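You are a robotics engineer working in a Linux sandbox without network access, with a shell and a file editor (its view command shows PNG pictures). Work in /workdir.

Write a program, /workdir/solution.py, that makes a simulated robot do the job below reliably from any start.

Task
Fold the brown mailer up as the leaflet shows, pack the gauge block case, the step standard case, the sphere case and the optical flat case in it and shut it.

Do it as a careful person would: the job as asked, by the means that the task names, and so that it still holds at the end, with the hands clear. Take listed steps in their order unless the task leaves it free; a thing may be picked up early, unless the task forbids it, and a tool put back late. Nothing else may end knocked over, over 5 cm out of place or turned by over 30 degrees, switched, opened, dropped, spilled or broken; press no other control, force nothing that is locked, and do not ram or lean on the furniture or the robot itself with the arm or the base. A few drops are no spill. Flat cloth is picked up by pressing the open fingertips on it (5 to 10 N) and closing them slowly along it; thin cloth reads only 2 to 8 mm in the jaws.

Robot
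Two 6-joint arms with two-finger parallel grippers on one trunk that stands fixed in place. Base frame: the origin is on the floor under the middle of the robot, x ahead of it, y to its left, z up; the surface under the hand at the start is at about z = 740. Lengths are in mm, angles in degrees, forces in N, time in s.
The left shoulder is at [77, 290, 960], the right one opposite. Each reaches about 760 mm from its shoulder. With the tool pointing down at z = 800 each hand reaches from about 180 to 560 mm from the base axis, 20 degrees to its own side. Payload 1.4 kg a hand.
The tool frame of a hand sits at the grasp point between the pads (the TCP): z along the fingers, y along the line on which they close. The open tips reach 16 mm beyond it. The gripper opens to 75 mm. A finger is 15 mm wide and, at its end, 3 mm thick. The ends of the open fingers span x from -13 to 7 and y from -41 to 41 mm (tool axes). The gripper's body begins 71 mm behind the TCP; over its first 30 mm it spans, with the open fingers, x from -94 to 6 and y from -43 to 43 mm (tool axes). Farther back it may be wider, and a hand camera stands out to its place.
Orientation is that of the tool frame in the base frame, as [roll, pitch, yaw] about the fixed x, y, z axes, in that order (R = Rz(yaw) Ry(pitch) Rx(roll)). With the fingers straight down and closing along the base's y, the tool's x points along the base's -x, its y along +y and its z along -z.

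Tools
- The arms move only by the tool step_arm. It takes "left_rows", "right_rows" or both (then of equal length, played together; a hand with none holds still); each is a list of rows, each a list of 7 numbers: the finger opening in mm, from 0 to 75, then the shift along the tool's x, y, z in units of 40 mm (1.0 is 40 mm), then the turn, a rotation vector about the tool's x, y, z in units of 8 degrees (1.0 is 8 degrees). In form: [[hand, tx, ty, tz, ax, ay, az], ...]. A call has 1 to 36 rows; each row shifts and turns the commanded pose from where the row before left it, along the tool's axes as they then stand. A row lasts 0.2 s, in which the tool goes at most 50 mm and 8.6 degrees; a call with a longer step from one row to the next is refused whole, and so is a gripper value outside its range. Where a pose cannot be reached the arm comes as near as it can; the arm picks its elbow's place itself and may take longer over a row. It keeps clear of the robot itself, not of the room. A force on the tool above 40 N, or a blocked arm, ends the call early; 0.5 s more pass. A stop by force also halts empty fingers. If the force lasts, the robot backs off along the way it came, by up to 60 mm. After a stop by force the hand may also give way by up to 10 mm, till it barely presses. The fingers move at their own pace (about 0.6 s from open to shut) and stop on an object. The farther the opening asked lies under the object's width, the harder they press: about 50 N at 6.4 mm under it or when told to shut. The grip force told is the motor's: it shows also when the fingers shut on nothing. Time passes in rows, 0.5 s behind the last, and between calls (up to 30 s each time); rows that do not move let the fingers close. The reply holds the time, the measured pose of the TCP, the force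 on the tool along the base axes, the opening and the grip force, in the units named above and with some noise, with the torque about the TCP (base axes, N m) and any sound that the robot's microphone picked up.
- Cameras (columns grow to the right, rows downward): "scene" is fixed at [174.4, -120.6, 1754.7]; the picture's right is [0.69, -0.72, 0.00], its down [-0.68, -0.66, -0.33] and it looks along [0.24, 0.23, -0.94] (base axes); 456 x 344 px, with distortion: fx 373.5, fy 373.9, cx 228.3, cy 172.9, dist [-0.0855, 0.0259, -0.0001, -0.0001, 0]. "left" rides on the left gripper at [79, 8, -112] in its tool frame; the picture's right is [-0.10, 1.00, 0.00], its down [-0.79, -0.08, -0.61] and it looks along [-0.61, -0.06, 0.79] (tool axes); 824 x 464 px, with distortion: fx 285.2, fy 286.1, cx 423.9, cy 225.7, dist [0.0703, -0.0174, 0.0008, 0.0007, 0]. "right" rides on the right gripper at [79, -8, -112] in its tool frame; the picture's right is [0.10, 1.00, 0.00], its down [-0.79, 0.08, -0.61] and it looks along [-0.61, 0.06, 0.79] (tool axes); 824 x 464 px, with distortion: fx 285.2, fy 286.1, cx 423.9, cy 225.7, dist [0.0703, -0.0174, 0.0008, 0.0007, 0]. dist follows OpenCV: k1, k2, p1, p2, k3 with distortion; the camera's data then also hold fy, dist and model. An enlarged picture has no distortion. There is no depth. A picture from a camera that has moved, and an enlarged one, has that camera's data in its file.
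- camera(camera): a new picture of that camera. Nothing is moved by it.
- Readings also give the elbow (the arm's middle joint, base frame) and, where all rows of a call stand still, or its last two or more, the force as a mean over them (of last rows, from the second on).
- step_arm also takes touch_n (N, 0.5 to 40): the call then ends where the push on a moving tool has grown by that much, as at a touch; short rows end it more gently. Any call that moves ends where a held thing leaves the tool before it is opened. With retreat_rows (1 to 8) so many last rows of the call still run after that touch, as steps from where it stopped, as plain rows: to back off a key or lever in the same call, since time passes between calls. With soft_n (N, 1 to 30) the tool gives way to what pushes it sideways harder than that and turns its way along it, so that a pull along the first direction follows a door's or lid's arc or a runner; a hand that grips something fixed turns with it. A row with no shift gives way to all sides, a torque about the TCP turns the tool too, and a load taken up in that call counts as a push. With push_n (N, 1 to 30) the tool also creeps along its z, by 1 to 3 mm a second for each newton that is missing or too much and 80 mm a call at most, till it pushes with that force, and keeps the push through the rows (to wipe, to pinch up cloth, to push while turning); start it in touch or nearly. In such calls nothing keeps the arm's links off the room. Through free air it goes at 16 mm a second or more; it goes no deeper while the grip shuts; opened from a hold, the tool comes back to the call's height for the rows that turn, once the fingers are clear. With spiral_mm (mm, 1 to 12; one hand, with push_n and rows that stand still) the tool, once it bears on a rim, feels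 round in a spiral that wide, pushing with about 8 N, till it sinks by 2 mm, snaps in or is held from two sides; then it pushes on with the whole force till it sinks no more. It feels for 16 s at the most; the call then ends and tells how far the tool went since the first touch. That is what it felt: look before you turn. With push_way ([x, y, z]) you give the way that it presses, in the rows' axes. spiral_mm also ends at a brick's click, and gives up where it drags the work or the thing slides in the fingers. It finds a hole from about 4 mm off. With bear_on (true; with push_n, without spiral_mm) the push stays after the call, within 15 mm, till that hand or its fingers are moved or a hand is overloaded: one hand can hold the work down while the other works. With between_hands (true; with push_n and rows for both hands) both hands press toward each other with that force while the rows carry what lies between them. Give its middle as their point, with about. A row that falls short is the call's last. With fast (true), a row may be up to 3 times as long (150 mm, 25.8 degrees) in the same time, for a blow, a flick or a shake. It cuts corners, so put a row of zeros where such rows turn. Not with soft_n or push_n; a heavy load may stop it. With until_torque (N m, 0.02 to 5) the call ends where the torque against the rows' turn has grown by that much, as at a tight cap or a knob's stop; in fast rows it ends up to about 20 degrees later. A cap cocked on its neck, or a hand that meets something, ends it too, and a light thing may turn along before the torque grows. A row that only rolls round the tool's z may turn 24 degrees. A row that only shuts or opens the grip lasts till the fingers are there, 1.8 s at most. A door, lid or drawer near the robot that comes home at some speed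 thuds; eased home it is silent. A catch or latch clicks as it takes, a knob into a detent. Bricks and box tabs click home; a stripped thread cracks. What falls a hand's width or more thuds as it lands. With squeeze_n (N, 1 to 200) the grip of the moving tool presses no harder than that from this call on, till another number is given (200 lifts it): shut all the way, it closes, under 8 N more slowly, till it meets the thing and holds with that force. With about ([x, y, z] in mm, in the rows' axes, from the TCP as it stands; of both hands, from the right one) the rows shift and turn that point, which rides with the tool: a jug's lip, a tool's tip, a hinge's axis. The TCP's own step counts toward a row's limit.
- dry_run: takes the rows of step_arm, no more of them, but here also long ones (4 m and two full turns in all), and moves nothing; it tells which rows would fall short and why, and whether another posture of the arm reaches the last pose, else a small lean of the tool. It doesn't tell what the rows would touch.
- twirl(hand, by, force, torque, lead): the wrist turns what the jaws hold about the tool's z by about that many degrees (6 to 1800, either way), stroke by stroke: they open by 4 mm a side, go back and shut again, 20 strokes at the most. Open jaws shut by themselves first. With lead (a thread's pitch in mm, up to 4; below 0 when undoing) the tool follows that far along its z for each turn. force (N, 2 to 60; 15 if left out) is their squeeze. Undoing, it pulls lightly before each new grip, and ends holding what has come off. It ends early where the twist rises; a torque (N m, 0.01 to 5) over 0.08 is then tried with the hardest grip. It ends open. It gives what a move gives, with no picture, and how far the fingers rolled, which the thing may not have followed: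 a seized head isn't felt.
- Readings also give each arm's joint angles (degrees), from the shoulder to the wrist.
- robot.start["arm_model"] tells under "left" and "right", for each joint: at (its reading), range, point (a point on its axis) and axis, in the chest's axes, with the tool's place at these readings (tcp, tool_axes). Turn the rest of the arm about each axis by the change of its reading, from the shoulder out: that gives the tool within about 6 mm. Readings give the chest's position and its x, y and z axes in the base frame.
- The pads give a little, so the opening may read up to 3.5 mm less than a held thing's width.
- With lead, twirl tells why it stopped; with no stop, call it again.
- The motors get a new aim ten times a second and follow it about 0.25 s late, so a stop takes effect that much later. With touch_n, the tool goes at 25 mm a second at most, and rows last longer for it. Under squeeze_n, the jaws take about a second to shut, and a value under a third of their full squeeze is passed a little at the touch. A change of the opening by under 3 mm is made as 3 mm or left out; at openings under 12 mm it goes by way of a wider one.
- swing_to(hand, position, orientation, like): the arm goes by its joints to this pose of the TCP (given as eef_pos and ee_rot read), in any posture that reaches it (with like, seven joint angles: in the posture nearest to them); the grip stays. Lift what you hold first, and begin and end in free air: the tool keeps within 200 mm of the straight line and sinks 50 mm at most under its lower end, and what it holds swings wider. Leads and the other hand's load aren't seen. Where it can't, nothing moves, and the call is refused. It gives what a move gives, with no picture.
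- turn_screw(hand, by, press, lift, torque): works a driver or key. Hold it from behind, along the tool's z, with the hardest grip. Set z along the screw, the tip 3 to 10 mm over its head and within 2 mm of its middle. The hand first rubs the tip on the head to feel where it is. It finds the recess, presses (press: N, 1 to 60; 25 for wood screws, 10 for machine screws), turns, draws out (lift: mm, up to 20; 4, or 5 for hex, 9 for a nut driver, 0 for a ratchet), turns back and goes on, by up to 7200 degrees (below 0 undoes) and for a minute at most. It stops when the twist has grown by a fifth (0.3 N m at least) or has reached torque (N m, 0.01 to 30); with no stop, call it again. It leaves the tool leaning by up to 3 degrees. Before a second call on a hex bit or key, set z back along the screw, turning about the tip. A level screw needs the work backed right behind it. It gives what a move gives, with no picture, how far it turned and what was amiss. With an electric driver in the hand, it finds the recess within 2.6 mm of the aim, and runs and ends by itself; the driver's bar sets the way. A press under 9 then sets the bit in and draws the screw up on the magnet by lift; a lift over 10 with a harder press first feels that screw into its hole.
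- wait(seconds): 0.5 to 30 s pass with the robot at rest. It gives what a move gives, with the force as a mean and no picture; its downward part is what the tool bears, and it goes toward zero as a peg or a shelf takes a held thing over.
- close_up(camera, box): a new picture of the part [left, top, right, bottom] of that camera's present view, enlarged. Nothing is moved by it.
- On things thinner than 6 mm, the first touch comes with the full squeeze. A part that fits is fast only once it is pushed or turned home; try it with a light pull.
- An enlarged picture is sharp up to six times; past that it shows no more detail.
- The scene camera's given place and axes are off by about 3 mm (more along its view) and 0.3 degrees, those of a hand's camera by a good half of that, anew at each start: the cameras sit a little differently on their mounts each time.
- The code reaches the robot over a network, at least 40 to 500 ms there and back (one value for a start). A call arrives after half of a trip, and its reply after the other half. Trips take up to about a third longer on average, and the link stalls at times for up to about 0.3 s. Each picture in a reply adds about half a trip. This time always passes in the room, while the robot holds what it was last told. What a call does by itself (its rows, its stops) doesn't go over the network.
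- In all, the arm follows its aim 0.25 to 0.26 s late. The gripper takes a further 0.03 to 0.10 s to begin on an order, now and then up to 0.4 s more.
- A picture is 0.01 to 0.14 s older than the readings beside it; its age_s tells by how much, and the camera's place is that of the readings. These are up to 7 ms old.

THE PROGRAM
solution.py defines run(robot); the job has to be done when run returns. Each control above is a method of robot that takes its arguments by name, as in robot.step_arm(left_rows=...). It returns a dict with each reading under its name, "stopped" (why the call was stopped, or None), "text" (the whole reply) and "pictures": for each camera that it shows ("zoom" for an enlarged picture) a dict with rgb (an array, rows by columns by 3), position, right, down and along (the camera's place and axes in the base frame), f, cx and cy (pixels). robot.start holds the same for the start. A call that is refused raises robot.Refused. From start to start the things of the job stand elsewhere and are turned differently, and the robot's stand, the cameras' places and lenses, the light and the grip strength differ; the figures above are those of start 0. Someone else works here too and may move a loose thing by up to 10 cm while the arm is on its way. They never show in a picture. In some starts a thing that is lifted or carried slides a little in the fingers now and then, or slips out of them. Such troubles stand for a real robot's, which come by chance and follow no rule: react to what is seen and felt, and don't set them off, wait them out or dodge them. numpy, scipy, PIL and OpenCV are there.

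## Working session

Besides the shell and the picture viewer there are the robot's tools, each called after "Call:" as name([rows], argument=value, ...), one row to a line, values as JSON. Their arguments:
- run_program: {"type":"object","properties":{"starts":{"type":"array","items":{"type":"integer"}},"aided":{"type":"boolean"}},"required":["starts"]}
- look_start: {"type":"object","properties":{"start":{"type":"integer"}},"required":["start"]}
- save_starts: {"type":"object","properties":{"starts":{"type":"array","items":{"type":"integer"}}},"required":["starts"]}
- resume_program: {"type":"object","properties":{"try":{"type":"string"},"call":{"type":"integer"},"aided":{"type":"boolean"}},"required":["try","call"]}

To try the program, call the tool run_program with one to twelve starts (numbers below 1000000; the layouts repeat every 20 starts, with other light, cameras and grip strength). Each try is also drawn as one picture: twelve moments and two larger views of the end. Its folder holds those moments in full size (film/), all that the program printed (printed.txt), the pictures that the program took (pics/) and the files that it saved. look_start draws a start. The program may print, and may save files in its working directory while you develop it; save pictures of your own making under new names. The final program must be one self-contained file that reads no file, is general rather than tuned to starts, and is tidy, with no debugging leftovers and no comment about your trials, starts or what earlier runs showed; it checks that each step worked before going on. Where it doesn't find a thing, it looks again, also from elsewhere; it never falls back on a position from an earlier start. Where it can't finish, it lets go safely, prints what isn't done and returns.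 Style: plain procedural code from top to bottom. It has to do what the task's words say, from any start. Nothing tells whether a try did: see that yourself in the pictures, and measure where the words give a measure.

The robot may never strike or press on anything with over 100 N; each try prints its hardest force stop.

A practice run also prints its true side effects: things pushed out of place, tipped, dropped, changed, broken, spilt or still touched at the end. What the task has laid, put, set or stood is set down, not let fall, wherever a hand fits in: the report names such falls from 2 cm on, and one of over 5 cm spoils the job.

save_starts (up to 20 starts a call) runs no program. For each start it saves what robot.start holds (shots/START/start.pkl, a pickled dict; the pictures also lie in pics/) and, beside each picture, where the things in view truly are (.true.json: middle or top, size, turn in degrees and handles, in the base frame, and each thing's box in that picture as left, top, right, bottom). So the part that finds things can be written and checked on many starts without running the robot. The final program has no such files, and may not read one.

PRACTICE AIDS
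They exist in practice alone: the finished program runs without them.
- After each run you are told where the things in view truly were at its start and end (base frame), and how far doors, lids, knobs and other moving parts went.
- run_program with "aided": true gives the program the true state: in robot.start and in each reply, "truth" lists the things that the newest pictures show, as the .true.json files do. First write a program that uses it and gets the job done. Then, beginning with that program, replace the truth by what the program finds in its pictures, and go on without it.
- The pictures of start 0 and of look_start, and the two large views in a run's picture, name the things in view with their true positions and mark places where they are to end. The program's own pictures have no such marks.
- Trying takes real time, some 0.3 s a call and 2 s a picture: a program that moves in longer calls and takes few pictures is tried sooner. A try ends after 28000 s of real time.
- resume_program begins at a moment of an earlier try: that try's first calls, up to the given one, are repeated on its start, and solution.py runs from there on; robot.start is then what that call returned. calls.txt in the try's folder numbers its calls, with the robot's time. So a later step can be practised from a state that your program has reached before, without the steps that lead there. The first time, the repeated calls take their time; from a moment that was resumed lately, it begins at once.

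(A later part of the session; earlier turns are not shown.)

```bash
cd /workdir && ls && cat dev/r.sh && cat dev/mk.sh && wc -l dev/p[0-9].py && dev/r.sh - all && wc solution.py
```

```text
__pycache__
dev
dev_ctx10
dev_ctx11
dev_ctx12
dev_ctx4
dev_ctx6
dev_ctx8
dev_ctx9
pics
runs
shots
solution.py
start0
#!/bin/bash
# r.sh - exp | r.sh RUN:CALL[,RUN:CALL...] first last | r.sh RUN:CALL[,...] exp  -> builds solution.py from the parts + dbg + experiment
cd /workdir
P=$(ls dev/p[0-9].py)
if [ "$1" = "-" ]; then dev/mk.sh $P dev/dbg.py dev/$2.py; else
if [ -f dev/$2.py ]; then X=dev/$2.py; else printf "def run(robot):\n    restore(robot); steps($2,$3)\n" > /tmp/x.py; X=/tmp/x.py; fi
dev/mk.sh -c $1 $P dev/dbg.py $X; fi
python3 dev/lint.py
#!/bin/bash
# mk.sh [-c RUN:CALL,RUN:CALL] files...
cd /workdir
CK=""
if [ "$1" = "-c" ]; then CK=$2; shift 2; fi
cat "$@" > solution.py
if [ -n "$CK" ]; then python3 -c "
import base64,zlib,sys
S={}
for item in '$CK'.split(','):
    run,call=item.split(':')
    t=[float(l.split()[1]) for l in open('runs/%s/calls.txt'%run) if l.split()[0]==call][0]
    S[t]=base64.b64encode(zlib.compress(open('runs/%s/ck_%s.pkl'%(run,call),'rb').read()))
print('STATES=%r'%S)" >> solution.py; fi
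python3 -m py_compile solution.py
  320 dev/p1.py
  421 dev/p2.py
   88 dev/p3.py
  517 dev/p4.py
  330 dev/p5.py
  227 dev/p6.py
   52 dev/p7.py
 1955 total
built 2069 lines
 2069 12207 94982 solution.py
```

```bash
cd /workdir && cat dev/p1.py
```

```text
"""Folds the brown mailer, packs the four cases in it and shuts it.

Frames: the world is the base frame with the table top at z = TABLE. The mailer's frame lies on the table under the
middle of its floor: u runs toward the lid, v to the left and w up. Lengths are in mm and angles in degrees.
"""
import re
from contextlib import suppress
from types import SimpleNamespace

import cv2
import numpy as np
from scipy.optimize import least_squares
from scipy.spatial.transform import Rotation

TABLE = 740.0
HANDS = ('left', 'right')
SIGN = {'left': 1, 'right': -1}
OTHER = {'left': 'right', 'right': 'left'}
UP = np.array([0.0, 0.0, 1.0])

job = SimpleNamespace()


class Unfinished(Exception):
    """A step did not work, and the job cannot go on."""


class Upset(Exception):
    """A hand was stopped in its work, which has to be begun anew."""


# ---------------------------------------------------------------- poses

def unit(v):
    v = np.asarray(v, float)
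    return v / np.linalg.norm(v)


def pose(p, R=np.eye(3)):
    T = np.eye(4)
    T[:3, :3], T[:3, 3] = R, p
    return T


def invert(T):
    return pose(-T[:3, :3].T @ T[:3, 3], T[:3, :3].T)


def turn(axis, degrees):
    x, y, z = axis
    c, s = np.cos(np.radians(degrees)), np.sin(np.radians(degrees))
    k = 1 - c
    return np.array([[c + x * x * k, x * y * k - z * s, x * z * k + y * s],
                     [y * x * k + z * s, c + y * y * k, y * z * k - x * s],
                     [z * x * k - y * s, z * y * k + x * s, c + z * z * k]])


def turn_of(vector):
    """The rotation of a rotation vector in degrees."""
    return cv2.Rodrigues(np.radians(np.asarray(vector, float)))[0]


def vector_of(R):
    return np.degrees(Rotation.from_matrix(R).as_rotvec())


def carry(T, X):
    return np.asarray(X, float) @ T[:3, :3].T + T[:3, 3]


def nudge(T, d):
    """T shifted and turned a little along its own axes."""
    return T @ pose(d[:3], turn_of(d[3:]))


def blend(A, B, s):
    return pose(A[:3, 3] * (1 - s) + B[:3, 3] * s, A[:3, :3] @ turn_of(vector_of(A[:3, :3].T @ B[:3, :3]) * s))


def apart(A, B):
    return np.linalg.norm(A[:3, 3] - B[:3, 3]), np.linalg.norm(vector_of(A[:3, :3].T @ B[:3, :3]))


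def turn_about_up(yaw):
    return pose((0, 0, 0), turn(UP, yaw))


def on_table(x, y, yaw):
    return pose([x, y, TABLE], turn(UP, yaw))


def attitude(yaw=0.0, pitch=0.0, roll=0.0):
    """Fingers down; pitch points them away from the camera's side, roll toward the tool's +y."""
    return turn(UP, yaw) @ turn((1, 0, 0), roll) @ turn((0, 1, 0), -pitch) @ np.diag([-1.0, 1.0, -1.0])


def tool_at(place, R, point=(0, 0, 16)):
    """The tool pose that puts a point of the tool at a place."""
    return pose(np.asarray(place, float) - R @ np.asarray(point, float), R)


# ---------------------------------------------------------------- arms

JOINTS = [0, 1, 3, 4, 5, 6]
STIFFNESS = np.radians([80.0, 80.0, 80.0, 10.0, 10.0, 10.0])     # N m a degree
STRETCHED = np.array([-180, -180, 24, -180, -180, -180])         # the elbow is never straightened further
FRICTION_LAG = np.array([0.1, 0.32, 0.19, 0.15, 0.25, 0.2])      # degrees
# The ways in which an arm differs from its readings: joint zeros, tool mount, base mount and sag under its weight.
USUAL_ERRORS = np.r_[np.zeros(16), 1.3, 0.0, 0.067, 0.0, 0.5, 0.72]
ERROR_SPREAD = np.r_[1, 1, 1, 2, 2, 2, 2, 2, 2, 0.4, 0.4, 1, 8, 8, 3, 0.5, 0.7, 1.2, 0.015, 0.02, 0.12, 0.15]


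def make_arm(start, hand):
    model, chest = start['arm_model'][hand], np.array(start['chest position'])
    U, _, V = np.linalg.svd(np.array(model['tool_axes']).T)
    arm = SimpleNamespace(
        at=np.array(model['at'])[JOINTS], limits=np.array(model['range'])[JOINTS],
        points=np.array(model['point'])[JOINTS] + chest, axes=np.array([unit(model['axis'][j]) for j in JOINTS]),
        tool=pose(np.array(model['tcp']) + chest, U @ V), errors=USUAL_ERRORS.copy(), bias=np.zeros(6),
        lag=np.zeros(6), seat=np.eye(4), grip=0, command=read_pose(start, hand),
        load=np.zeros(6), flex=np.zeros(6), views=[], adrift=False)
    arm.q = solve(arm, arm.command, arm.at)[0]
    arm.aim = true_pose(arm, arm.q)
    return arm


def read_pose(reply, hand):
    return pose(reply[hand + '_eef_pos'], Rotation.from_euler('xyz', reply[hand + '_ee_rot'], degrees=True).as_matrix())


def chain(arm, q):
    """The tool's pose as the motors tell it, with every joint's axis and a point on it."""
    R, p, axes, points = np.eye(3), np.zeros(3), [], []
    for axis, point, angle in zip(arm.axes, arm.points, q - arm.at):
        axes.append(R @ axis)
        points.append(R @ point + p)
        Q = turn(axis, angle)
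        R, p = R @ Q, p + R @ (point - Q @ point)
    return pose(p, R) @ arm.tool, np.array(axes), np.array(points)


def jacobian(axes, points, place):
    return np.vstack([np.cross(axes, place - points).T, axes.T])


def weight_torques(arm, q):
    T, axes, points = chain(arm, q)
    centres = np.array([points[0], points[1:3].mean(0), points[2:4].mean(0), points[4], points[5],
                        carry(T, [-44, 0, -85])])
    masses = np.array([0, 1.2, 1.0, 0.45, 0.35, 0.7])
    beyond = np.cumsum(masses[::-1])[::-1, None]
    levers = np.cumsum((centres * masses[:, None])[::-1], 0)[::-1] - points * beyond
    return (levers[:, 0] * axes[:, 1] - levers[:, 1] * axes[:, 0]) * 0.00981


def true_pose(arm, q, errors=None, torques=None):
    """Where the tool truly is at these joint readings."""
    e = arm.errors if errors is None else errors
    torques = weight_torques(arm, q) if torques is None else torques
    T = nudge(chain(arm, q + e[:6] + np.r_[0, e[18:22], 0] * torques)[0], e[6:12])
    middle = pose([400, 0, TABLE])
    return invert(nudge(middle, e[12:18]) @ invert(middle)) @ T


def solve(arm, T, q):
    """Joint readings for a pose as the motors tell it, and how far they fall short."""
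    scale, low, high = np.array([1, 1, 1, 150, 150, 150.0]), np.maximum(arm.limits[:, 0], STRETCHED), arm.limits[:, 1]
    for _ in range(40):
        F, axes, points = chain(arm, q)
        miss = np.r_[T[:3, 3] - F[:3, 3], np.radians(vector_of(T[:3, :3] @ F[:3, :3].T))] * scale
        if np.abs(miss).max() < 0.03:
            break
        J = jacobian(axes, points, F[:3, 3]) * scale[:, None]
        for _ in range(3):
            step = np.degrees(np.linalg.solve(J.T @ J + (25 + miss @ miss) * np.eye(6), J.T @ miss))
            J[:, (q <= low) & (step < 0) | (q >= high) & (step > 0)] = 0
        q = np.clip(q + step, low, high)
    return q, np.linalg.norm(miss)


def solve_true(arm, T, q):
    """Joint readings at which the tool truly lies at T, and how far they fall short."""
    for _ in range(3):
        before = q
        q, short = solve(arm, T @ invert(true_pose(arm, q)) @ chain(arm, q)[0], q)
        if np.abs(q - before).max() < 3:
            break
    return q, short


def room_in_joints(hand, T):
    """How many degrees the joints have left at a pose; below zero where it is out of reach."""
    arm = job.arms[hand]
    q, short = solve_true(arm, T, np.array([25.0, 45, 80, 45, 90, 0]))
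    return -short if short > 0.5 else min((q - arm.limits[:, 0]).min(), (arm.limits[:, 1] - q).min(), q[2] - 12)


def ease(hand, T):
    """How well a pose suits the arm: the room in its joints, or less where the hand comes near the trunk or the shoulder."""
    camera, wrist = carry(T, [(98, 0, -121), (-44, 0, -230)])
    gaps = camera[0] - 155, wrist[0] - 190, np.linalg.norm(camera[:2] - job.arms[hand].points[0, :2]) - 140
    return min(room_in_joints(hand, T), min(gaps) / 3)


def joints_now(hand):
    return solve(job.arms[hand], read_pose(job.reply, hand), np.array(job.reply[hand + '_joint angles'])[JOINTS])[0]


def where(hand):
    arm = job.arms[hand]
    return true_pose(arm, joints_now(hand) - arm.flex)


def command_for(arm, T, load):
    """Moves the arm's plan on to T. Gives the pose to command so that it gets there, pressing with the load."""
    q = solve_true(arm, T, arm.q)[0]
    arm.lag = np.clip(arm.lag + (q - arm.q) / 0.5, -1, 1)
    arm.q, arm.aim = q, T
    _, axes, points = chain(arm, q)
    push = jacobian(axes, points, carry(T, load[3:]))[:3].T @ load[:3] / 1000
    arm.flex = push * np.r_[0, arm.errors[18:22], 0]
    return chain(arm, np.clip(q + arm.bias + arm.lag * FRICTION_LAG + push / STIFFNESS + arm.flex, *arm.limits.T))[0]


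def row_between(A, B, grip):
    D = invert(A) @ B
    return [float(x) for x in np.r_[grip, D[:3, 3] / 40, vector_of(D[:3, :3]) / 8]]


def move(ways, step=30.0, **options):
    """Takes each hand through its list of stops, together. A stop is a pose, or a pose with a force and the point of
    the tool that is to exert it. Tells whether the hands got through without being stopped."""
    ways = {hand: way if isinstance(way, list) else [way] for hand, way in ways.items()}
    commands = {hand: [] for hand in ways}
    for i in range(max(map(len, ways.values()))):
        legs = {}
        for hand, way in ways.items():
            arm, stop = job.arms[hand], way[min(i, len(way) - 1)]
            T, load = (stop[0], np.r_[stop[1], stop[2]]) if isinstance(stop, tuple) else (stop, np.r_[0, 0, 0, arm.load[3:]])
            legs[hand] = arm.aim, T, np.r_[arm.load[:3], arm.load[3:] if arm.load[:3].any() else load[3:]], load
            arm.load = load
        count = 1
        for A, B, before, after in legs.values():
            far, turned = apart(A, B)
            count = max(count, int(np.ceil(max(far / step, turned / min(6.5, step / 2), np.linalg.norm(after[:3] - before[:3]) / min(5, step / 3)))))
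        for hand, (A, B, before, after) in legs.items():
            for s in np.arange(1, count + 1) / count:
                commands[hand].append(command_for(job.arms[hand], blend(A, B, s), before + (after - before) * s))
    return play(commands, **options)


def play(commands, **options):
    """Sends the commanded poses as rows, cut to the length that a row may have. Where a row falls short and so ends its
    call, the next call goes on from there."""
    arms, ahead = {hand: job.arms[hand] for hand in commands}, list(zip(*commands.values()))
    for _ in range(16):
        poses = [[arm.command for arm in arms.values()]]
        for goal in ahead:
            pairs = list(zip(poses[-1], goal))
            count = int(max(max(apart(A, B)[0] / 48, apart(A, B)[1] / 8.3) for A, B in pairs)) + 1
            poses += [[blend(A, B, s) for A, B in pairs] for s in np.arange(1, count + 1) / count]
        rows = {hand + '_rows': [row_between(a[k], b[k], arm.grip) for a, b in zip(poses, poses[1:37])]
                for k, (hand, arm) in enumerate(arms.items())}
        job.reply = job.robot.step_arm(**rows, **options)
        job.heard += job.reply.get('heard', '')
        if job.reply['stopped']:
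            for hand, arm in job.arms.items():
                arm.load, arm.flex, arm.adrift = np.zeros(6), np.zeros(6), True
                arm.command, arm.q, arm.aim = read_pose(job.reply, hand), joints_now(hand), where(hand)
            return False
        short = {key.split()[0]: int(number) for key, text in job.reply.items() if 'out of reach' in key
                 for number in re.findall(r'\d+', text)[:1]}
        last = min([36, len(poses) - 1, *short.values()])
        for (hand, arm), command in zip(arms.items(), poses[last]):
            arm.command = read_pose(job.reply, hand) if hand in short and not arm.load[:3].any() else command
            arm.adrift |= bool(short)
        ahead = poses[last + 1:]
        if not ahead:
            break
    return True


def settle(*hands, within=1.0):
    """Works off what hands in free air lag behind their aims."""
    for _ in range(3):
        off = [hand for hand in hands if within < apart(where(hand), job.arms[hand].aim)[0] < 30]
        if not off:
            break
        for hand in off:
            arm = job.arms[hand]
            miss = arm.q + arm.flex - joints_now(hand)
            arm.bias = np.clip(arm.bias + 0.8 * miss, -1.2, 1.2)
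            arm.lag = np.where(np.abs(miss) > 0.08, np.sign(miss), arm.lag)
        move({hand: job.arms[hand].aim for hand in off})


def set_grip(hand, opening, **options):
    arm = job.arms[hand]
    arm.grip = opening
    return play({hand: [arm.command]}, **options)


def resync(hand):
    """After a stop the commanded pose is known only roughly: commands it anew, in free air."""
    arm = job.arms[hand]
    if arm.adrift:
        try:
            angles = Rotation.from_matrix(arm.command[:3, :3]).as_euler('xyz', degrees=True)
            job.reply = job.robot.swing_to(hand=hand, position=arm.command[:3, 3].tolist(), orientation=angles.tolist(),
                                           like=job.reply[hand + '_joint angles'])
            arm.adrift, arm.bias = False, np.zeros(6)
        except job.robot.Refused:
            pass


def travel(ways):
    """Moves hands through free air, to where they can find their bearings again."""
    move(ways, step=40)
    for hand in ways:
        resync(hand)
```

```bash
cd /workdir && cat dev/p4.py
```

```text
# ---------------------------------------------------------------- working on the mailer

TIP, HEEL = (0, 0, 16), (5, 0, 16)
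# Where the mailer has to lie for the arms to start a wall and to swing it over, and for all the rest.
WALL_PLACES = {'back': [on_table(345, -22, 2)] * 2, 'front': [on_table(440, -40, -1), on_table(432, -48, 8)]}
BOX_PLACE = on_table(408, 0, 0)


def cs(degrees):
    return np.cos(np.radians(degrees)), np.sin(np.radians(degrees))


def angle_of(crease):
    return job.angles.get(crease, 0.0)


def at(hand, place, yaw=0, pitch=0, roll=0, point=TIP, force=None):
    """A stop in the mailer's frame. It is told as for the left hand, and mirrored for the right one."""
    s = SIGN[hand]
    mirror = np.array([1.0, s, 1.0])
    T = job.M @ tool_at(place * mirror, attitude(s * yaw, pitch, s * roll), point * mirror)
    return T if force is None else (T, job.M[:3, :3] @ (force * mirror), point * mirror)


def shifted(T, by):
    return pose(T[:3, 3] + by, T[:3, :3])


def ready(hand):
    return at(hand, (-40, 200, 130), -70, 20)


def lookout(hand):
    return tool_at([job.M[0, 3] - 30, job.M[1, 3] + SIGN[hand] * 215, TABLE + 205], attitude(-15 * SIGN[hand], 5))


def lift(*hands, by=100):
    """Takes the load off the hands and raises them."""
    aims = {hand: job.arms[hand].aim for hand in hands}
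    move({hand: [T, shifted(T, by * UP)] for hand, T in aims.items()})


def withdraw(hand, opening, by):
    """Opens a hand and draws it back along its fingers."""
    set_grip(hand, opening, squeeze_n=200)
    T = job.arms[hand].aim
    move({hand: [T, shifted(T, -by * T[:3, 2])]})


def survey(*loose, hands=HANDS):
    """Looks at the mailer from the sides, and fits its pose and its creases. The loose ones were just worked on."""
    for hand in hands:
        job.arms[hand].grip = 0
    for attempt, offset in enumerate(((0, 0, 0), (-30, 0, 15), (20, 0, 30))):
        travel({hand: [shifted(lookout(hand), offset)] * 2 for hand in hands})
        views, expected = [look(hand) for hand in hands], (job.M, job.angles)
        fit_mailer(views, loose)
        if disagreement(views) > 0.06:
            job.M, job.angles = expected
            search_mailer(views, 120, 40)
            fit_mailer(views, loose if attempt == 0 else tuple(dict.fromkeys([*loose, *job.angles])))
        if disagreement(views) < 0.06 + 0.02 * attempt:
            return views
        job.M, job.angles = expected
    raise Unfinished('the mailer was lost from sight, or is out of shape')


def miss_of(hand, stop):
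    T, _, point = stop
    return carry(T, point) - carry(where(hand), point)


def bear(hand, stop):
    """Makes a hand the one that holds the mailer, at this stop. Tells whether it has stayed there."""
    job.hold = stop
    for _ in range(3):
        if np.linalg.norm(miss_of(hand, stop)) > 14 or move({hand: stop}, step=12):
            break
    return np.linalg.norm(miss_of(hand, stop)) < 9


def hold(hand, u, v, yaw=-80, pitch=25, roll=0, force=20, brace=0):
    """Pins the card to the table with the fingertips."""
    move({hand: [at(hand, (u, v, w), yaw, pitch, roll, HEEL) for w in (100, 30, 14)]})
    settle(hand, within=2)
    move({hand: [at(hand, (u, v, 3), yaw, pitch, roll, HEEL, (0, 0, -f)) for f in (0, 2)]}, step=3)
    bear(hand, at(hand, (u, v, 3), yaw, pitch, roll, HEEL, (0, -brace, -force)))


def work(hand, way, step=8, **options):
    """Moves one hand while the other holds the mailer. Card that slips in the fingers ends the call and takes the load
    off both hands: then the hold is renewed and the hand goes on."""
    for _ in range(5):
        if move({hand: way}, step, **options):
            return
        if 'left the tool' not in job.reply['stopped'] or job.hold and not bear(OTHER[hand], job.hold):
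            break
    raise Upset


def hold_floor(hand, force, brace=0):
    job.arms[hand].grip = 0
    hold(hand, -14, 33, 0, 27, -15, force, brace)


def grip_wall(hand):
    """Holds the box by one of its side walls, leaning clear of the tuck flap once that is folded."""
    def spot(w, force=None):
        return at(hand, (-27, 85, w), 0, 35 if angle_of('tuck') < 20 else 43, 0, HEEL, force)

    job.arms[hand].grip = 36
    move({hand: [spot(130), spot(75), spot(42)]})
    set_grip(hand, 0, squeeze_n=200)
    bear(hand, spot(42, (0, 0, -12)))


def let_go_wall(hand):
    move({hand: job.arms[hand].aim})
    set_grip(hand, 36)
    lift(hand)


def drag(goal):
    """Slides the mailer toward a pose on the table, with the fingertips on its flat side flaps."""
    ways = {}
    for hand in HANDS:
        seats = [(u, v, yaw, at(hand, (u, v, 3), yaw, 22, 0, HEEL)) for u in (0, 12)
                 for v, yaw in ((180, -110), (180, -90), (178, -60), (172, -30))]
        room, u, v, yaw = max((min(ease(hand, T), ease(hand, goal @ invert(job.M) @ T)) - u / 3 - 3 * (yaw < -90), u, v, yaw)
                              for u, v, yaw, T in seats)
        if room > 0 and flap_end(hand)[0] > 190:
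            job.arms[hand].grip = 70
            hold(hand, u, v, yaw, 22, force=10)
            stops = [blend(job.M, goal, s) @ invert(job.M) @ job.hold[0] for s in (0, 0.25, 0.5, 0.75, 1, 1, 1)]
            pull = 3 * unit((stops[-1] - stops[0])[:3, 3] + 1e-6) + SIGN[hand] * job.M[:3, 1] / 2
            ways[hand] = [(T, pull - 10 * UP, HEEL) for T in stops] + [(stops[-1], -10 * UP, HEEL)]
    if ways:
        move(ways, step=15)
        job.M = blend(job.M, goal, 0.9)
        lift(*ways)


def shove(goal):
    """Slides the box to a pose on the table, by its right wall."""
    grip_wall('right')
    move({'right': [blend(job.M, goal, s) @ invert(job.M) @ job.hold[0] for s in (0, 0.5, 1, 1)]}, step=15)
    job.M = goal
    let_go_wall('right')


def bring_to(goal, slack=0):
    """Slides the mailer to where the arms can work on it."""
    for attempt in range(6):
        far, turned = apart(job.M, goal)
        if far < 9 + attempt + slack and turned < 2.5 + (attempt + slack) / 4:
            return
        if 'right outer' in job.locked:
            shove(goal)
        else:
            drag(blend(job.M, goal, 1 + min(0.12, 10 / far)))
        survey()
    if apart(job.M, goal)[0] > 25 + slack:
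        raise Unfinished('the mailer does not slide')


def pry(hand, u, edge, crease, angles, pitch=0, firm=5, bending=1):
    """Pushes the outer pad against the card's edge and lifts it by friction, round a crease that runs along u."""
    def spot(v, w, force=None, roll=-10):
        return at(hand, (u, v, w), 0, pitch * (1 + min(w, 40) / 50), roll, (pitch / 5, 37.5, 16), force)

    job.arms[hand].grip = 75
    move({hand: [spot(edge + 12, 120), spot(edge + 8, 45), spot(edge + 8, 45)]})
    if not glance(hand):
        return False
    move({hand: [spot(edge + 6, 25), spot(edge + 6, 10)]})
    settle(hand)
    move({hand: [spot(edge + 6, 0), spot(edge + 6, 0, (0, 0, -4))]}, step=3)
    way = [spot(edge, 0, (0, -f, -4)) for f in (2, 4, 6, 8, 8, 8)]
    for angle in angles:
        (c, s), push = cs(angle), np.interp(angle, (15, 40), (firm, 5))
        way.append(spot(crease + (edge - crease) * c, (edge - crease) * s,
                        (0, -push * c - bending * s, bending * c - push * s), np.interp(angle, (55, 80), (-10, -25))))
    move({hand: way})
    job.robot.wait(seconds=5)
    return True


# ---------------------------------------------------------------- the front and the back wall

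def on_ear(wall, angle, ear, slant, camera, press=None, off=0):
    """The stop at which the left fingers lie in the plane of a wall's left ear, slanted toward the wall's crease.
    The camera is on the crease's side (1) or on the far side (-1)."""
    out, (c, s) = PANELS[wall][2][0], cs(slant)
    x, z = camera * np.array([-out * c, s, 0]), np.array([-out * s, -c, 0])
    radius = 35 if slant * camera > 0 else 25
    frame = job.M @ panel_frames({wall: angle, f'left {wall} ear': ear})[f'left {wall} ear']
    T = frame @ tool_at((out * (54 + radius), 110 + off, THICK / 2), np.c_[x, np.cross(z, x), z])
    return T if press is None else (T, -press * UP, carry(invert(T) @ job.M, (out * 50, 80, 0)))


def beside(T, v, w):
    return shifted(T, job.M[:3, :3] @ (0, v, w))


def grip_ear(way):
    """Slips the open fingers over an ear along a way and takes it by its faces. Tells whether it is in the jaws."""
    job.arms['left'].grip = 36
    move({'left': [blend(beside(way[0], 5, 60), ready('left'), 0.25), way[0]]})
    settle('left')
    move({'left': [*way[1:], way[-1]]}, step=10)
    set_grip('left', 0, squeeze_n=200)
    return job.reply['left_opening'] > 1.2


def let_go_ear():
    T = job.arms['left'].aim
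    move({'left': T})
    set_grip('left', 30)
    move({'left': [beside(T, 40, 8), blend(beside(T, 60, 70), ready('left'), 0.25), ready('left')]})


def start_wall(wall):
    """Pries the left ear of a flat wall up, and lifts the wall by it so far that it stays off the table."""
    out, ear = PANELS[wall][2][0], f'left {wall} ear'
    low, swung = ((0, 1), 54) if wall == 'back' else ((30, -1), 62)
    job.arms['right'].grip = 0
    hold('right', out * 77, 70)
    if angle_of(ear) < 14:
        if not pry('left', out * 77, 134, 85, (5, 10, 15, 22, 30, 40, 50, 55)):
            lift(*HANDS)
            return
        move({'left': at('left', (out * 77, 150, 60), 0, 0, -10, (0, 37.5, 16))})
    gripped = grip_ear([beside(on_ear(wall, 0, 52, *low), v, w) for v, w in ((23, 32), (23, -3), (6, -3), (0, 1))])
    lift('right')
    travel({'right': ready('right')})
    if gripped:
        move({'left': [on_ear(wall, angle, 52, *low, 5) for angle in (0, 10, 20, 30, 40, 50, swung, swung)]})
        job.robot.wait(seconds=10)
        move({'left': [on_ear(wall, angle, 42, *low, 3) for angle in (45, 35, 30)]})
        job.angles.update({wall: 28, ear: 30})
    let_go_ear()


def swing_wall(wall):
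    """Takes a wall by its left ear and folds it far over, so that it springs back to upright."""
    ear, rest = f'left {wall} ear', angle_of(wall)
    bent = 35 if rest < 45 else angle_of(ear)

    def swing(*angles):
        move({'left': [on_ear(wall, angle, np.interp(angle, (rest, 90, 150), (bent, 0, -14)), 28, 1,
                              np.interp(angle, (21, 150), (5, 8))) for angle in angles]})

    travel({hand: ready(hand) for hand in HANDS})
    if grip_ear([on_ear(wall, rest, bent, 28, 1, off=off) for off in (42, 0)]):
        swing(rest, *[angle for angle in (45, 70) if angle > rest], 90, 110, 130, 143, 143)
        job.robot.wait(seconds=10)
        swing(130, 110, 100, 92)
        job.angles.update({wall: 76, ear: 0})
    let_go_ear()


def raise_wall(wall):
    for _ in range(7):
        if angle_of(wall) > 66:
            return
        started = angle_of(wall) > 14
        bring_to(WALL_PLACES[wall][int(started)])
        (swing_wall if started else start_wall)(wall)
        survey(wall, f'left {wall} ear')
    raise Unfinished(f'the {wall} wall does not stand')


# ---------------------------------------------------------------- the ears

def behind_ear(hand, wall, ear, push=True):
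    """The stop at which the fingertips bear on the outer face of an ear."""
    out = PANELS[wall][2][0]
    frame = panel_frames({wall: 82, f'left {wall} ear': ear})[f'left {wall} ear']
    radius, height, pitch, roll = [np.interp(ear, (0, 45, 90, 160), values) for values in
                                   ((40, 38, 35, 34), (31, 26, 18, 14), (52, 49, 46, 45), (18, 22, 22, 22))]
    force = frame[:3, 2] * (0.4 + ear / 200) if push else None
    return at(hand, carry(frame, (out * (54 + height), 85 + radius, -3.5)), -90, pitch, out * roll, TIP, force)


def fold_ear(hand, wall):
    job.arms[hand].grip = 0
    first = shifted(behind_ear(hand, wall, 0, False), job.M[:3, 0] * PANELS[wall][2][0] * 23)
    side = job.M[:3, 1] * SIGN[hand]
    move({hand: [blend(shifted(first, 50 * side + 70 * UP), ready(hand), 0.25), shifted(first, 30 * side + 8 * UP), first]})
    move({hand: [behind_ear(hand, wall, ear) for ear in (0, 22, 45, 67, 90, 110, 130, 155, 155)]}, step=15)
    job.robot.wait(seconds=10)
    move({hand: [behind_ear(hand, wall, ear, ear > 120) for ear in (150, 130, 110, 90, 70)]}, step=20)
    move({hand: shifted(job.arms[hand].aim, 50 * side + 70 * UP)})
    job.angles[f'{hand} {wall} ear'] = 88


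def nudge_front(hand):
    """Pushes the front wall upright from outside."""
    def spot(u, w, force=None):
        return at(hand, (u, 65, w), -60, 35, 5, TIP, force)

    job.arms[hand].grip = 0
    move({hand: [spot(-95, 110), spot(-90, 38)]})
    move({hand: [spot(-70, 38, (0.5, 0, 0)), spot(-61, 38, (1.5, 0, 0)), spot(-61, 38, (1.5, 0, 0))]}, step=10)
    move({hand: [spot(-90, 38), spot(-95, 110)]})


def nudge_back(hand):
    """Pulls the back wall upright by the lid's far end."""
    def spot(u, v, w=183):
        return at(hand, (u, v, w), -90, 55)

    lean = 54 + 185 / np.tan(np.radians(angle_of('back')))
    job.arms[hand].grip = 75
    move({hand: [spot(lean - 20, 170, 200), spot(lean, 110), spot(lean, 50)]})
    move({hand: [spot(-15, 50), spot(-15, 50)]}, step=20)
    move({hand: [spot(62, 50), spot(62, 110), spot(30, 170, 200)]})


def ears_out(hand):
    """The walls whose ear on a hand's side is plainly not folded in."""
    return [wall for wall in ('front', 'back') if angle_of(f'{hand} {wall} ear') + 2 * job.doubt.get(f'{hand} {wall} ear', 0) < 68]


def fold_ears():
    for hand in HANDS:
        for _ in range(3):
            walls = ears_out(hand)
            if walls:
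                bring_to(BOX_PLACE)
                hold_floor(OTHER[hand], 14)
                travel({hand: ready(hand)})
                for wall in walls:
                    fold_ear(hand, wall)
                lift(OTHER[hand])
                survey('front', 'back', *[f'{hand} {wall} ear' for wall in walls])
        if ears_out(hand):
            raise Unfinished(f'an ear on the {hand} does not stay in')


def square_walls(hand):
    """Sets the front and the back wall upright where they lean, so that the ears lie low enough for the side flaps."""
    for _ in range(3):
        leaning = [nudge for wall, nudge in (('back', nudge_back), ('front', nudge_front)) if angle_of(wall) < 79.5]
        if not leaning:
            return
        hold_floor(OTHER[hand], 14)
        for nudge_wall in leaning:
            travel({hand: ready(hand)})
            nudge_wall(hand)
        lift(OTHER[hand])
        survey('front', 'back')


# ---------------------------------------------------------------- the side walls

LOCKED_SIDE = {'front ear': 90, 'back ear': 90, 'outer': 90, 'top': 82, 'inner': 98}


def by_side(hand, v, w, roll, inward=0, down=0, finger=1, u=-18):
    """The stop at which the outer fingertip (1), the inner one (-1) or the point between them works on a side flap."""
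    return at(hand, (u, v, w), 0, 26, roll, (4, finger * job.arms[hand].grip / 2, 16), (0, -inward, -down))


def round_side(hand, angle, radius, roll, along=0, finger=0):
    c, s = cs(angle)
    return by_side(hand, 88.2 + radius * c, 1.5 + radius * s, roll, along * s, -along * c, finger, -22)


def side_creases(hand):
    return [f'{hand} {crease}' for crease in ('outer', 'top', 'inner')]


def pinches(hand):
    return 1.2 < job.reply[hand + '_opening'] < 6


def flap_end(hand):
    """How far out and how high the end of a side flap lies."""
    _, v, w = carry(panel_frames(job.angles)[hand + ' inner'], (0, SIGN[hand] * 208, 0))
    return abs(v), w


def catch_side(hand):
    """Pries a side flap up if it lies flat, slips a finger under it and pinches its end. Tells whether it is caught."""
    arm, flat = job.arms[hand], flap_end(hand)[1] < 14
    if flat:
        if not pry(hand, -8, 208, 150, (5, 10, 15, 22, 30, 40, 50, 60, 70, 80, 80), 15, 7.5, 2):
            return False
        move({hand: [by_side(hand, *s, u=-12) for s in ((170, 76, -25), (215, 58, -30), (230, 25, -40))]}, step=20)
    T, force, point = job.hold
    bear(OTHER[hand], (T, 0.8 * force, point))
    arm.grip = 50
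    move({hand: [by_side(hand, 228, w, -58, u=-22) for w in ((8,) if flat else (120, 8))]})
    settle(hand)
    move({hand: by_side(hand, 185, 7, -58, u=-22)}, step=8)
    move({hand: [round_side(hand, angle, 98, roll, 0, 1) for angle, roll in ((12, -56), (26, -52))]}, step=12)
    for arm.grip in (14, 7, 0):
        work(hand, [round_side(hand, 30, 96, -52)] * 3, 12, squeeze_n=200)
    return pinches(hand)


def crease_outer(hand):
    """Creases the outer wall by the pinched end of its flap."""
    work(hand, [round_side(hand, angle, 96, angle - 90, 2.5) for angle in (42, 60, 75, 85, 85)], 12)
    job.robot.wait(seconds=5)
    work(hand, [round_side(hand, angle, 96, angle - 87, along) for angle, along in ((65, 1.5), (50, 0), (50, 0))], 12)
    set_grip(hand, 75)
    job.angles[hand + ' outer'] = 48


def crease_top(hand):
    """Takes the flap by its root and creases the wall's top. Tells whether the flap stayed in the fingers."""
    arm, outer = job.arms[hand], angle_of(hand + ' outer')
    move({hand: round_side(hand, outer, 55, outer - 84)}, step=12)
    settle(hand)
    arm.grip = 0
    work(hand, [round_side(hand, outer, 55, outer - 84)] * 5, squeeze_n=200)
    if not pinches(hand):
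        return False
    work(hand, [round_side(hand, 52, 55, -15, 1), round_side(hand, 50, 56, 0)], squeeze_n=25)
    work(hand, [round_side(hand, *s) for s in ((40, 57, 3, -1), (20, 58, 8, -3))])
    work(hand, [by_side(hand, *s, 0, 7, 0, -22) for s in ((146, 5, 12), (146.5, 4, 22), (146.5, 4, 22))], squeeze_n=200)
    job.robot.wait(seconds=10)
    creased, arm.grip = pinches(hand), 25
    work(hand, [by_side(hand, *s, finger=0) for s in ((145.5, 6, 15), (140, 40, 5), (135, 115, 0))], 15)
    job.angles.update(zip(side_creases(hand), (20, 60, 5)))
    return creased


def crease_side(hand):
    """Creases a side flap so that it will roll into a square wall. Tells whether that worked."""
    outer = angle_of(hand + ' outer')
    if outer > 32:
        job.arms[hand].grip = 75
        move({hand: [shifted(round_side(hand, outer, 140, outer - 84)[0], w * UP) for w in (40, 0)]})
    elif catch_side(hand):
        crease_outer(hand)
    else:
        return False
    return crease_top(hand)


def roll_side(hand):
    """The inner finger pushes the flap in and the outer one slips under the wall and stands it up. Together they roll the
    flap over the ears into the box. Tells whether the fingers got down."""
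    arm = job.arms[hand]
    below_end = flap_end(hand)[1] - 8 - angle_of(hand + ' inner') / 5
    height = np.clip(max(below_end, 18 + 58 * cs(angle_of(hand + ' outer'))[1]), 58, 75)
    arm.grip = height
    move({hand: [by_side(hand, *s, -1) for s in ((178, 110, -40, 0, 0), (162, height, -54, 0, 0), (120, height, -54, 1, 0),
                                                 (90, height + 3, -54, 1.5, 0.5))]}, step=15)
    for v, w, roll, arm.grip, inward, down in (
            (116, 26, -53, 61, 2, 0.5), (103, 39, -45, 49, 2.5, 0.5), (89.7, 46, -40, 35, 2.5, 1),
            (89.7, 37, -36, 31, 2.5, 3), (89.7, 28, -20, 28, 2.5, 5), (89.7, 16, 0, 25, 2.5, 5)):
        work(hand, by_side(hand, v, w, roll, inward, down))
        if apart(where(hand), arm.aim)[0] > 19:
            return False
    return True


def straddle_side(hand):
    """Lowers the open fingers over a wall that is rolled already. Tells whether they got down."""
    job.arms[hand].grip = 36
    move({hand: [by_side(hand, 84.8, w, 0, finger=0) for w in (130, 75)]})
    work(hand, [by_side(hand, 84.8, 15, 0, finger=0)] * 2)
    return apart(where(hand), job.arms[hand].aim)[0] < 19


def lock_side(hand):
    """Pinches a rolled wall flat and presses its tabs into their slots, till they click."""
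    def pinch(down, squeeze):
        work(hand, [by_side(hand, 84.8, 15, 0, 0, down, 0)] * 5, squeeze_n=squeeze)

    arm = job.arms[hand]
    for squeeze, down in ((10, 20), (12, 24), (14, 28)):
        arm.grip = 0
        pinch(0, 200)
        if not 6 < job.reply[hand + '_opening'] < 14:
            return
        for step in ((-7, 200), (0, 200), (0, squeeze)):
            pinch(*step)
        if job.reply[hand + '_gripper_force'] > 24:
            for arm.grip in (16, job.reply[hand + '_opening'] - 1):
                pinch(0, squeeze)
        pinch(down, squeeze)
        pinch(0, squeeze)
        if job.heard.count('click') >= 2:
            return


def fold_side(hand):
    creases, job.heard, creased = side_creases(hand), '', False
    for attempt in range(7):
        bring_to(BOX_PLACE, 12 if attempt or job.locked else 0)
        square_walls(hand)
        hold_floor(OTHER[hand], 20, 3.5)
        with suppress(Upset):
            rolled = angle_of(creases[0]) > 80
            creased = rolled or creased and angle_of(creases[1]) + angle_of(creases[2]) > 40 or crease_side(hand)
            if creased and (straddle_side if rolled else roll_side)(hand):
                job.angles.update(zip(creases, (90, 82, 98)))
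                lock_side(hand)
        withdraw(hand, np.clip(job.reply[hand + '_opening'] + 17, 30, 75), 62)
        lift(hand, by=50)
        lift(OTHER[hand])
        if 'click' in job.heard:
            job.angles.update(front=88, back=88)
            survey('back', creases[0])
            if angle_of(creases[0]) > 80:
                job.locked.update({f'{hand} {name}': angle for name, angle in LOCKED_SIDE.items()})
                return
        else:
            survey(*creases, 'front', 'back')
    raise Unfinished(f'the {hand} side wall did not lock')
```

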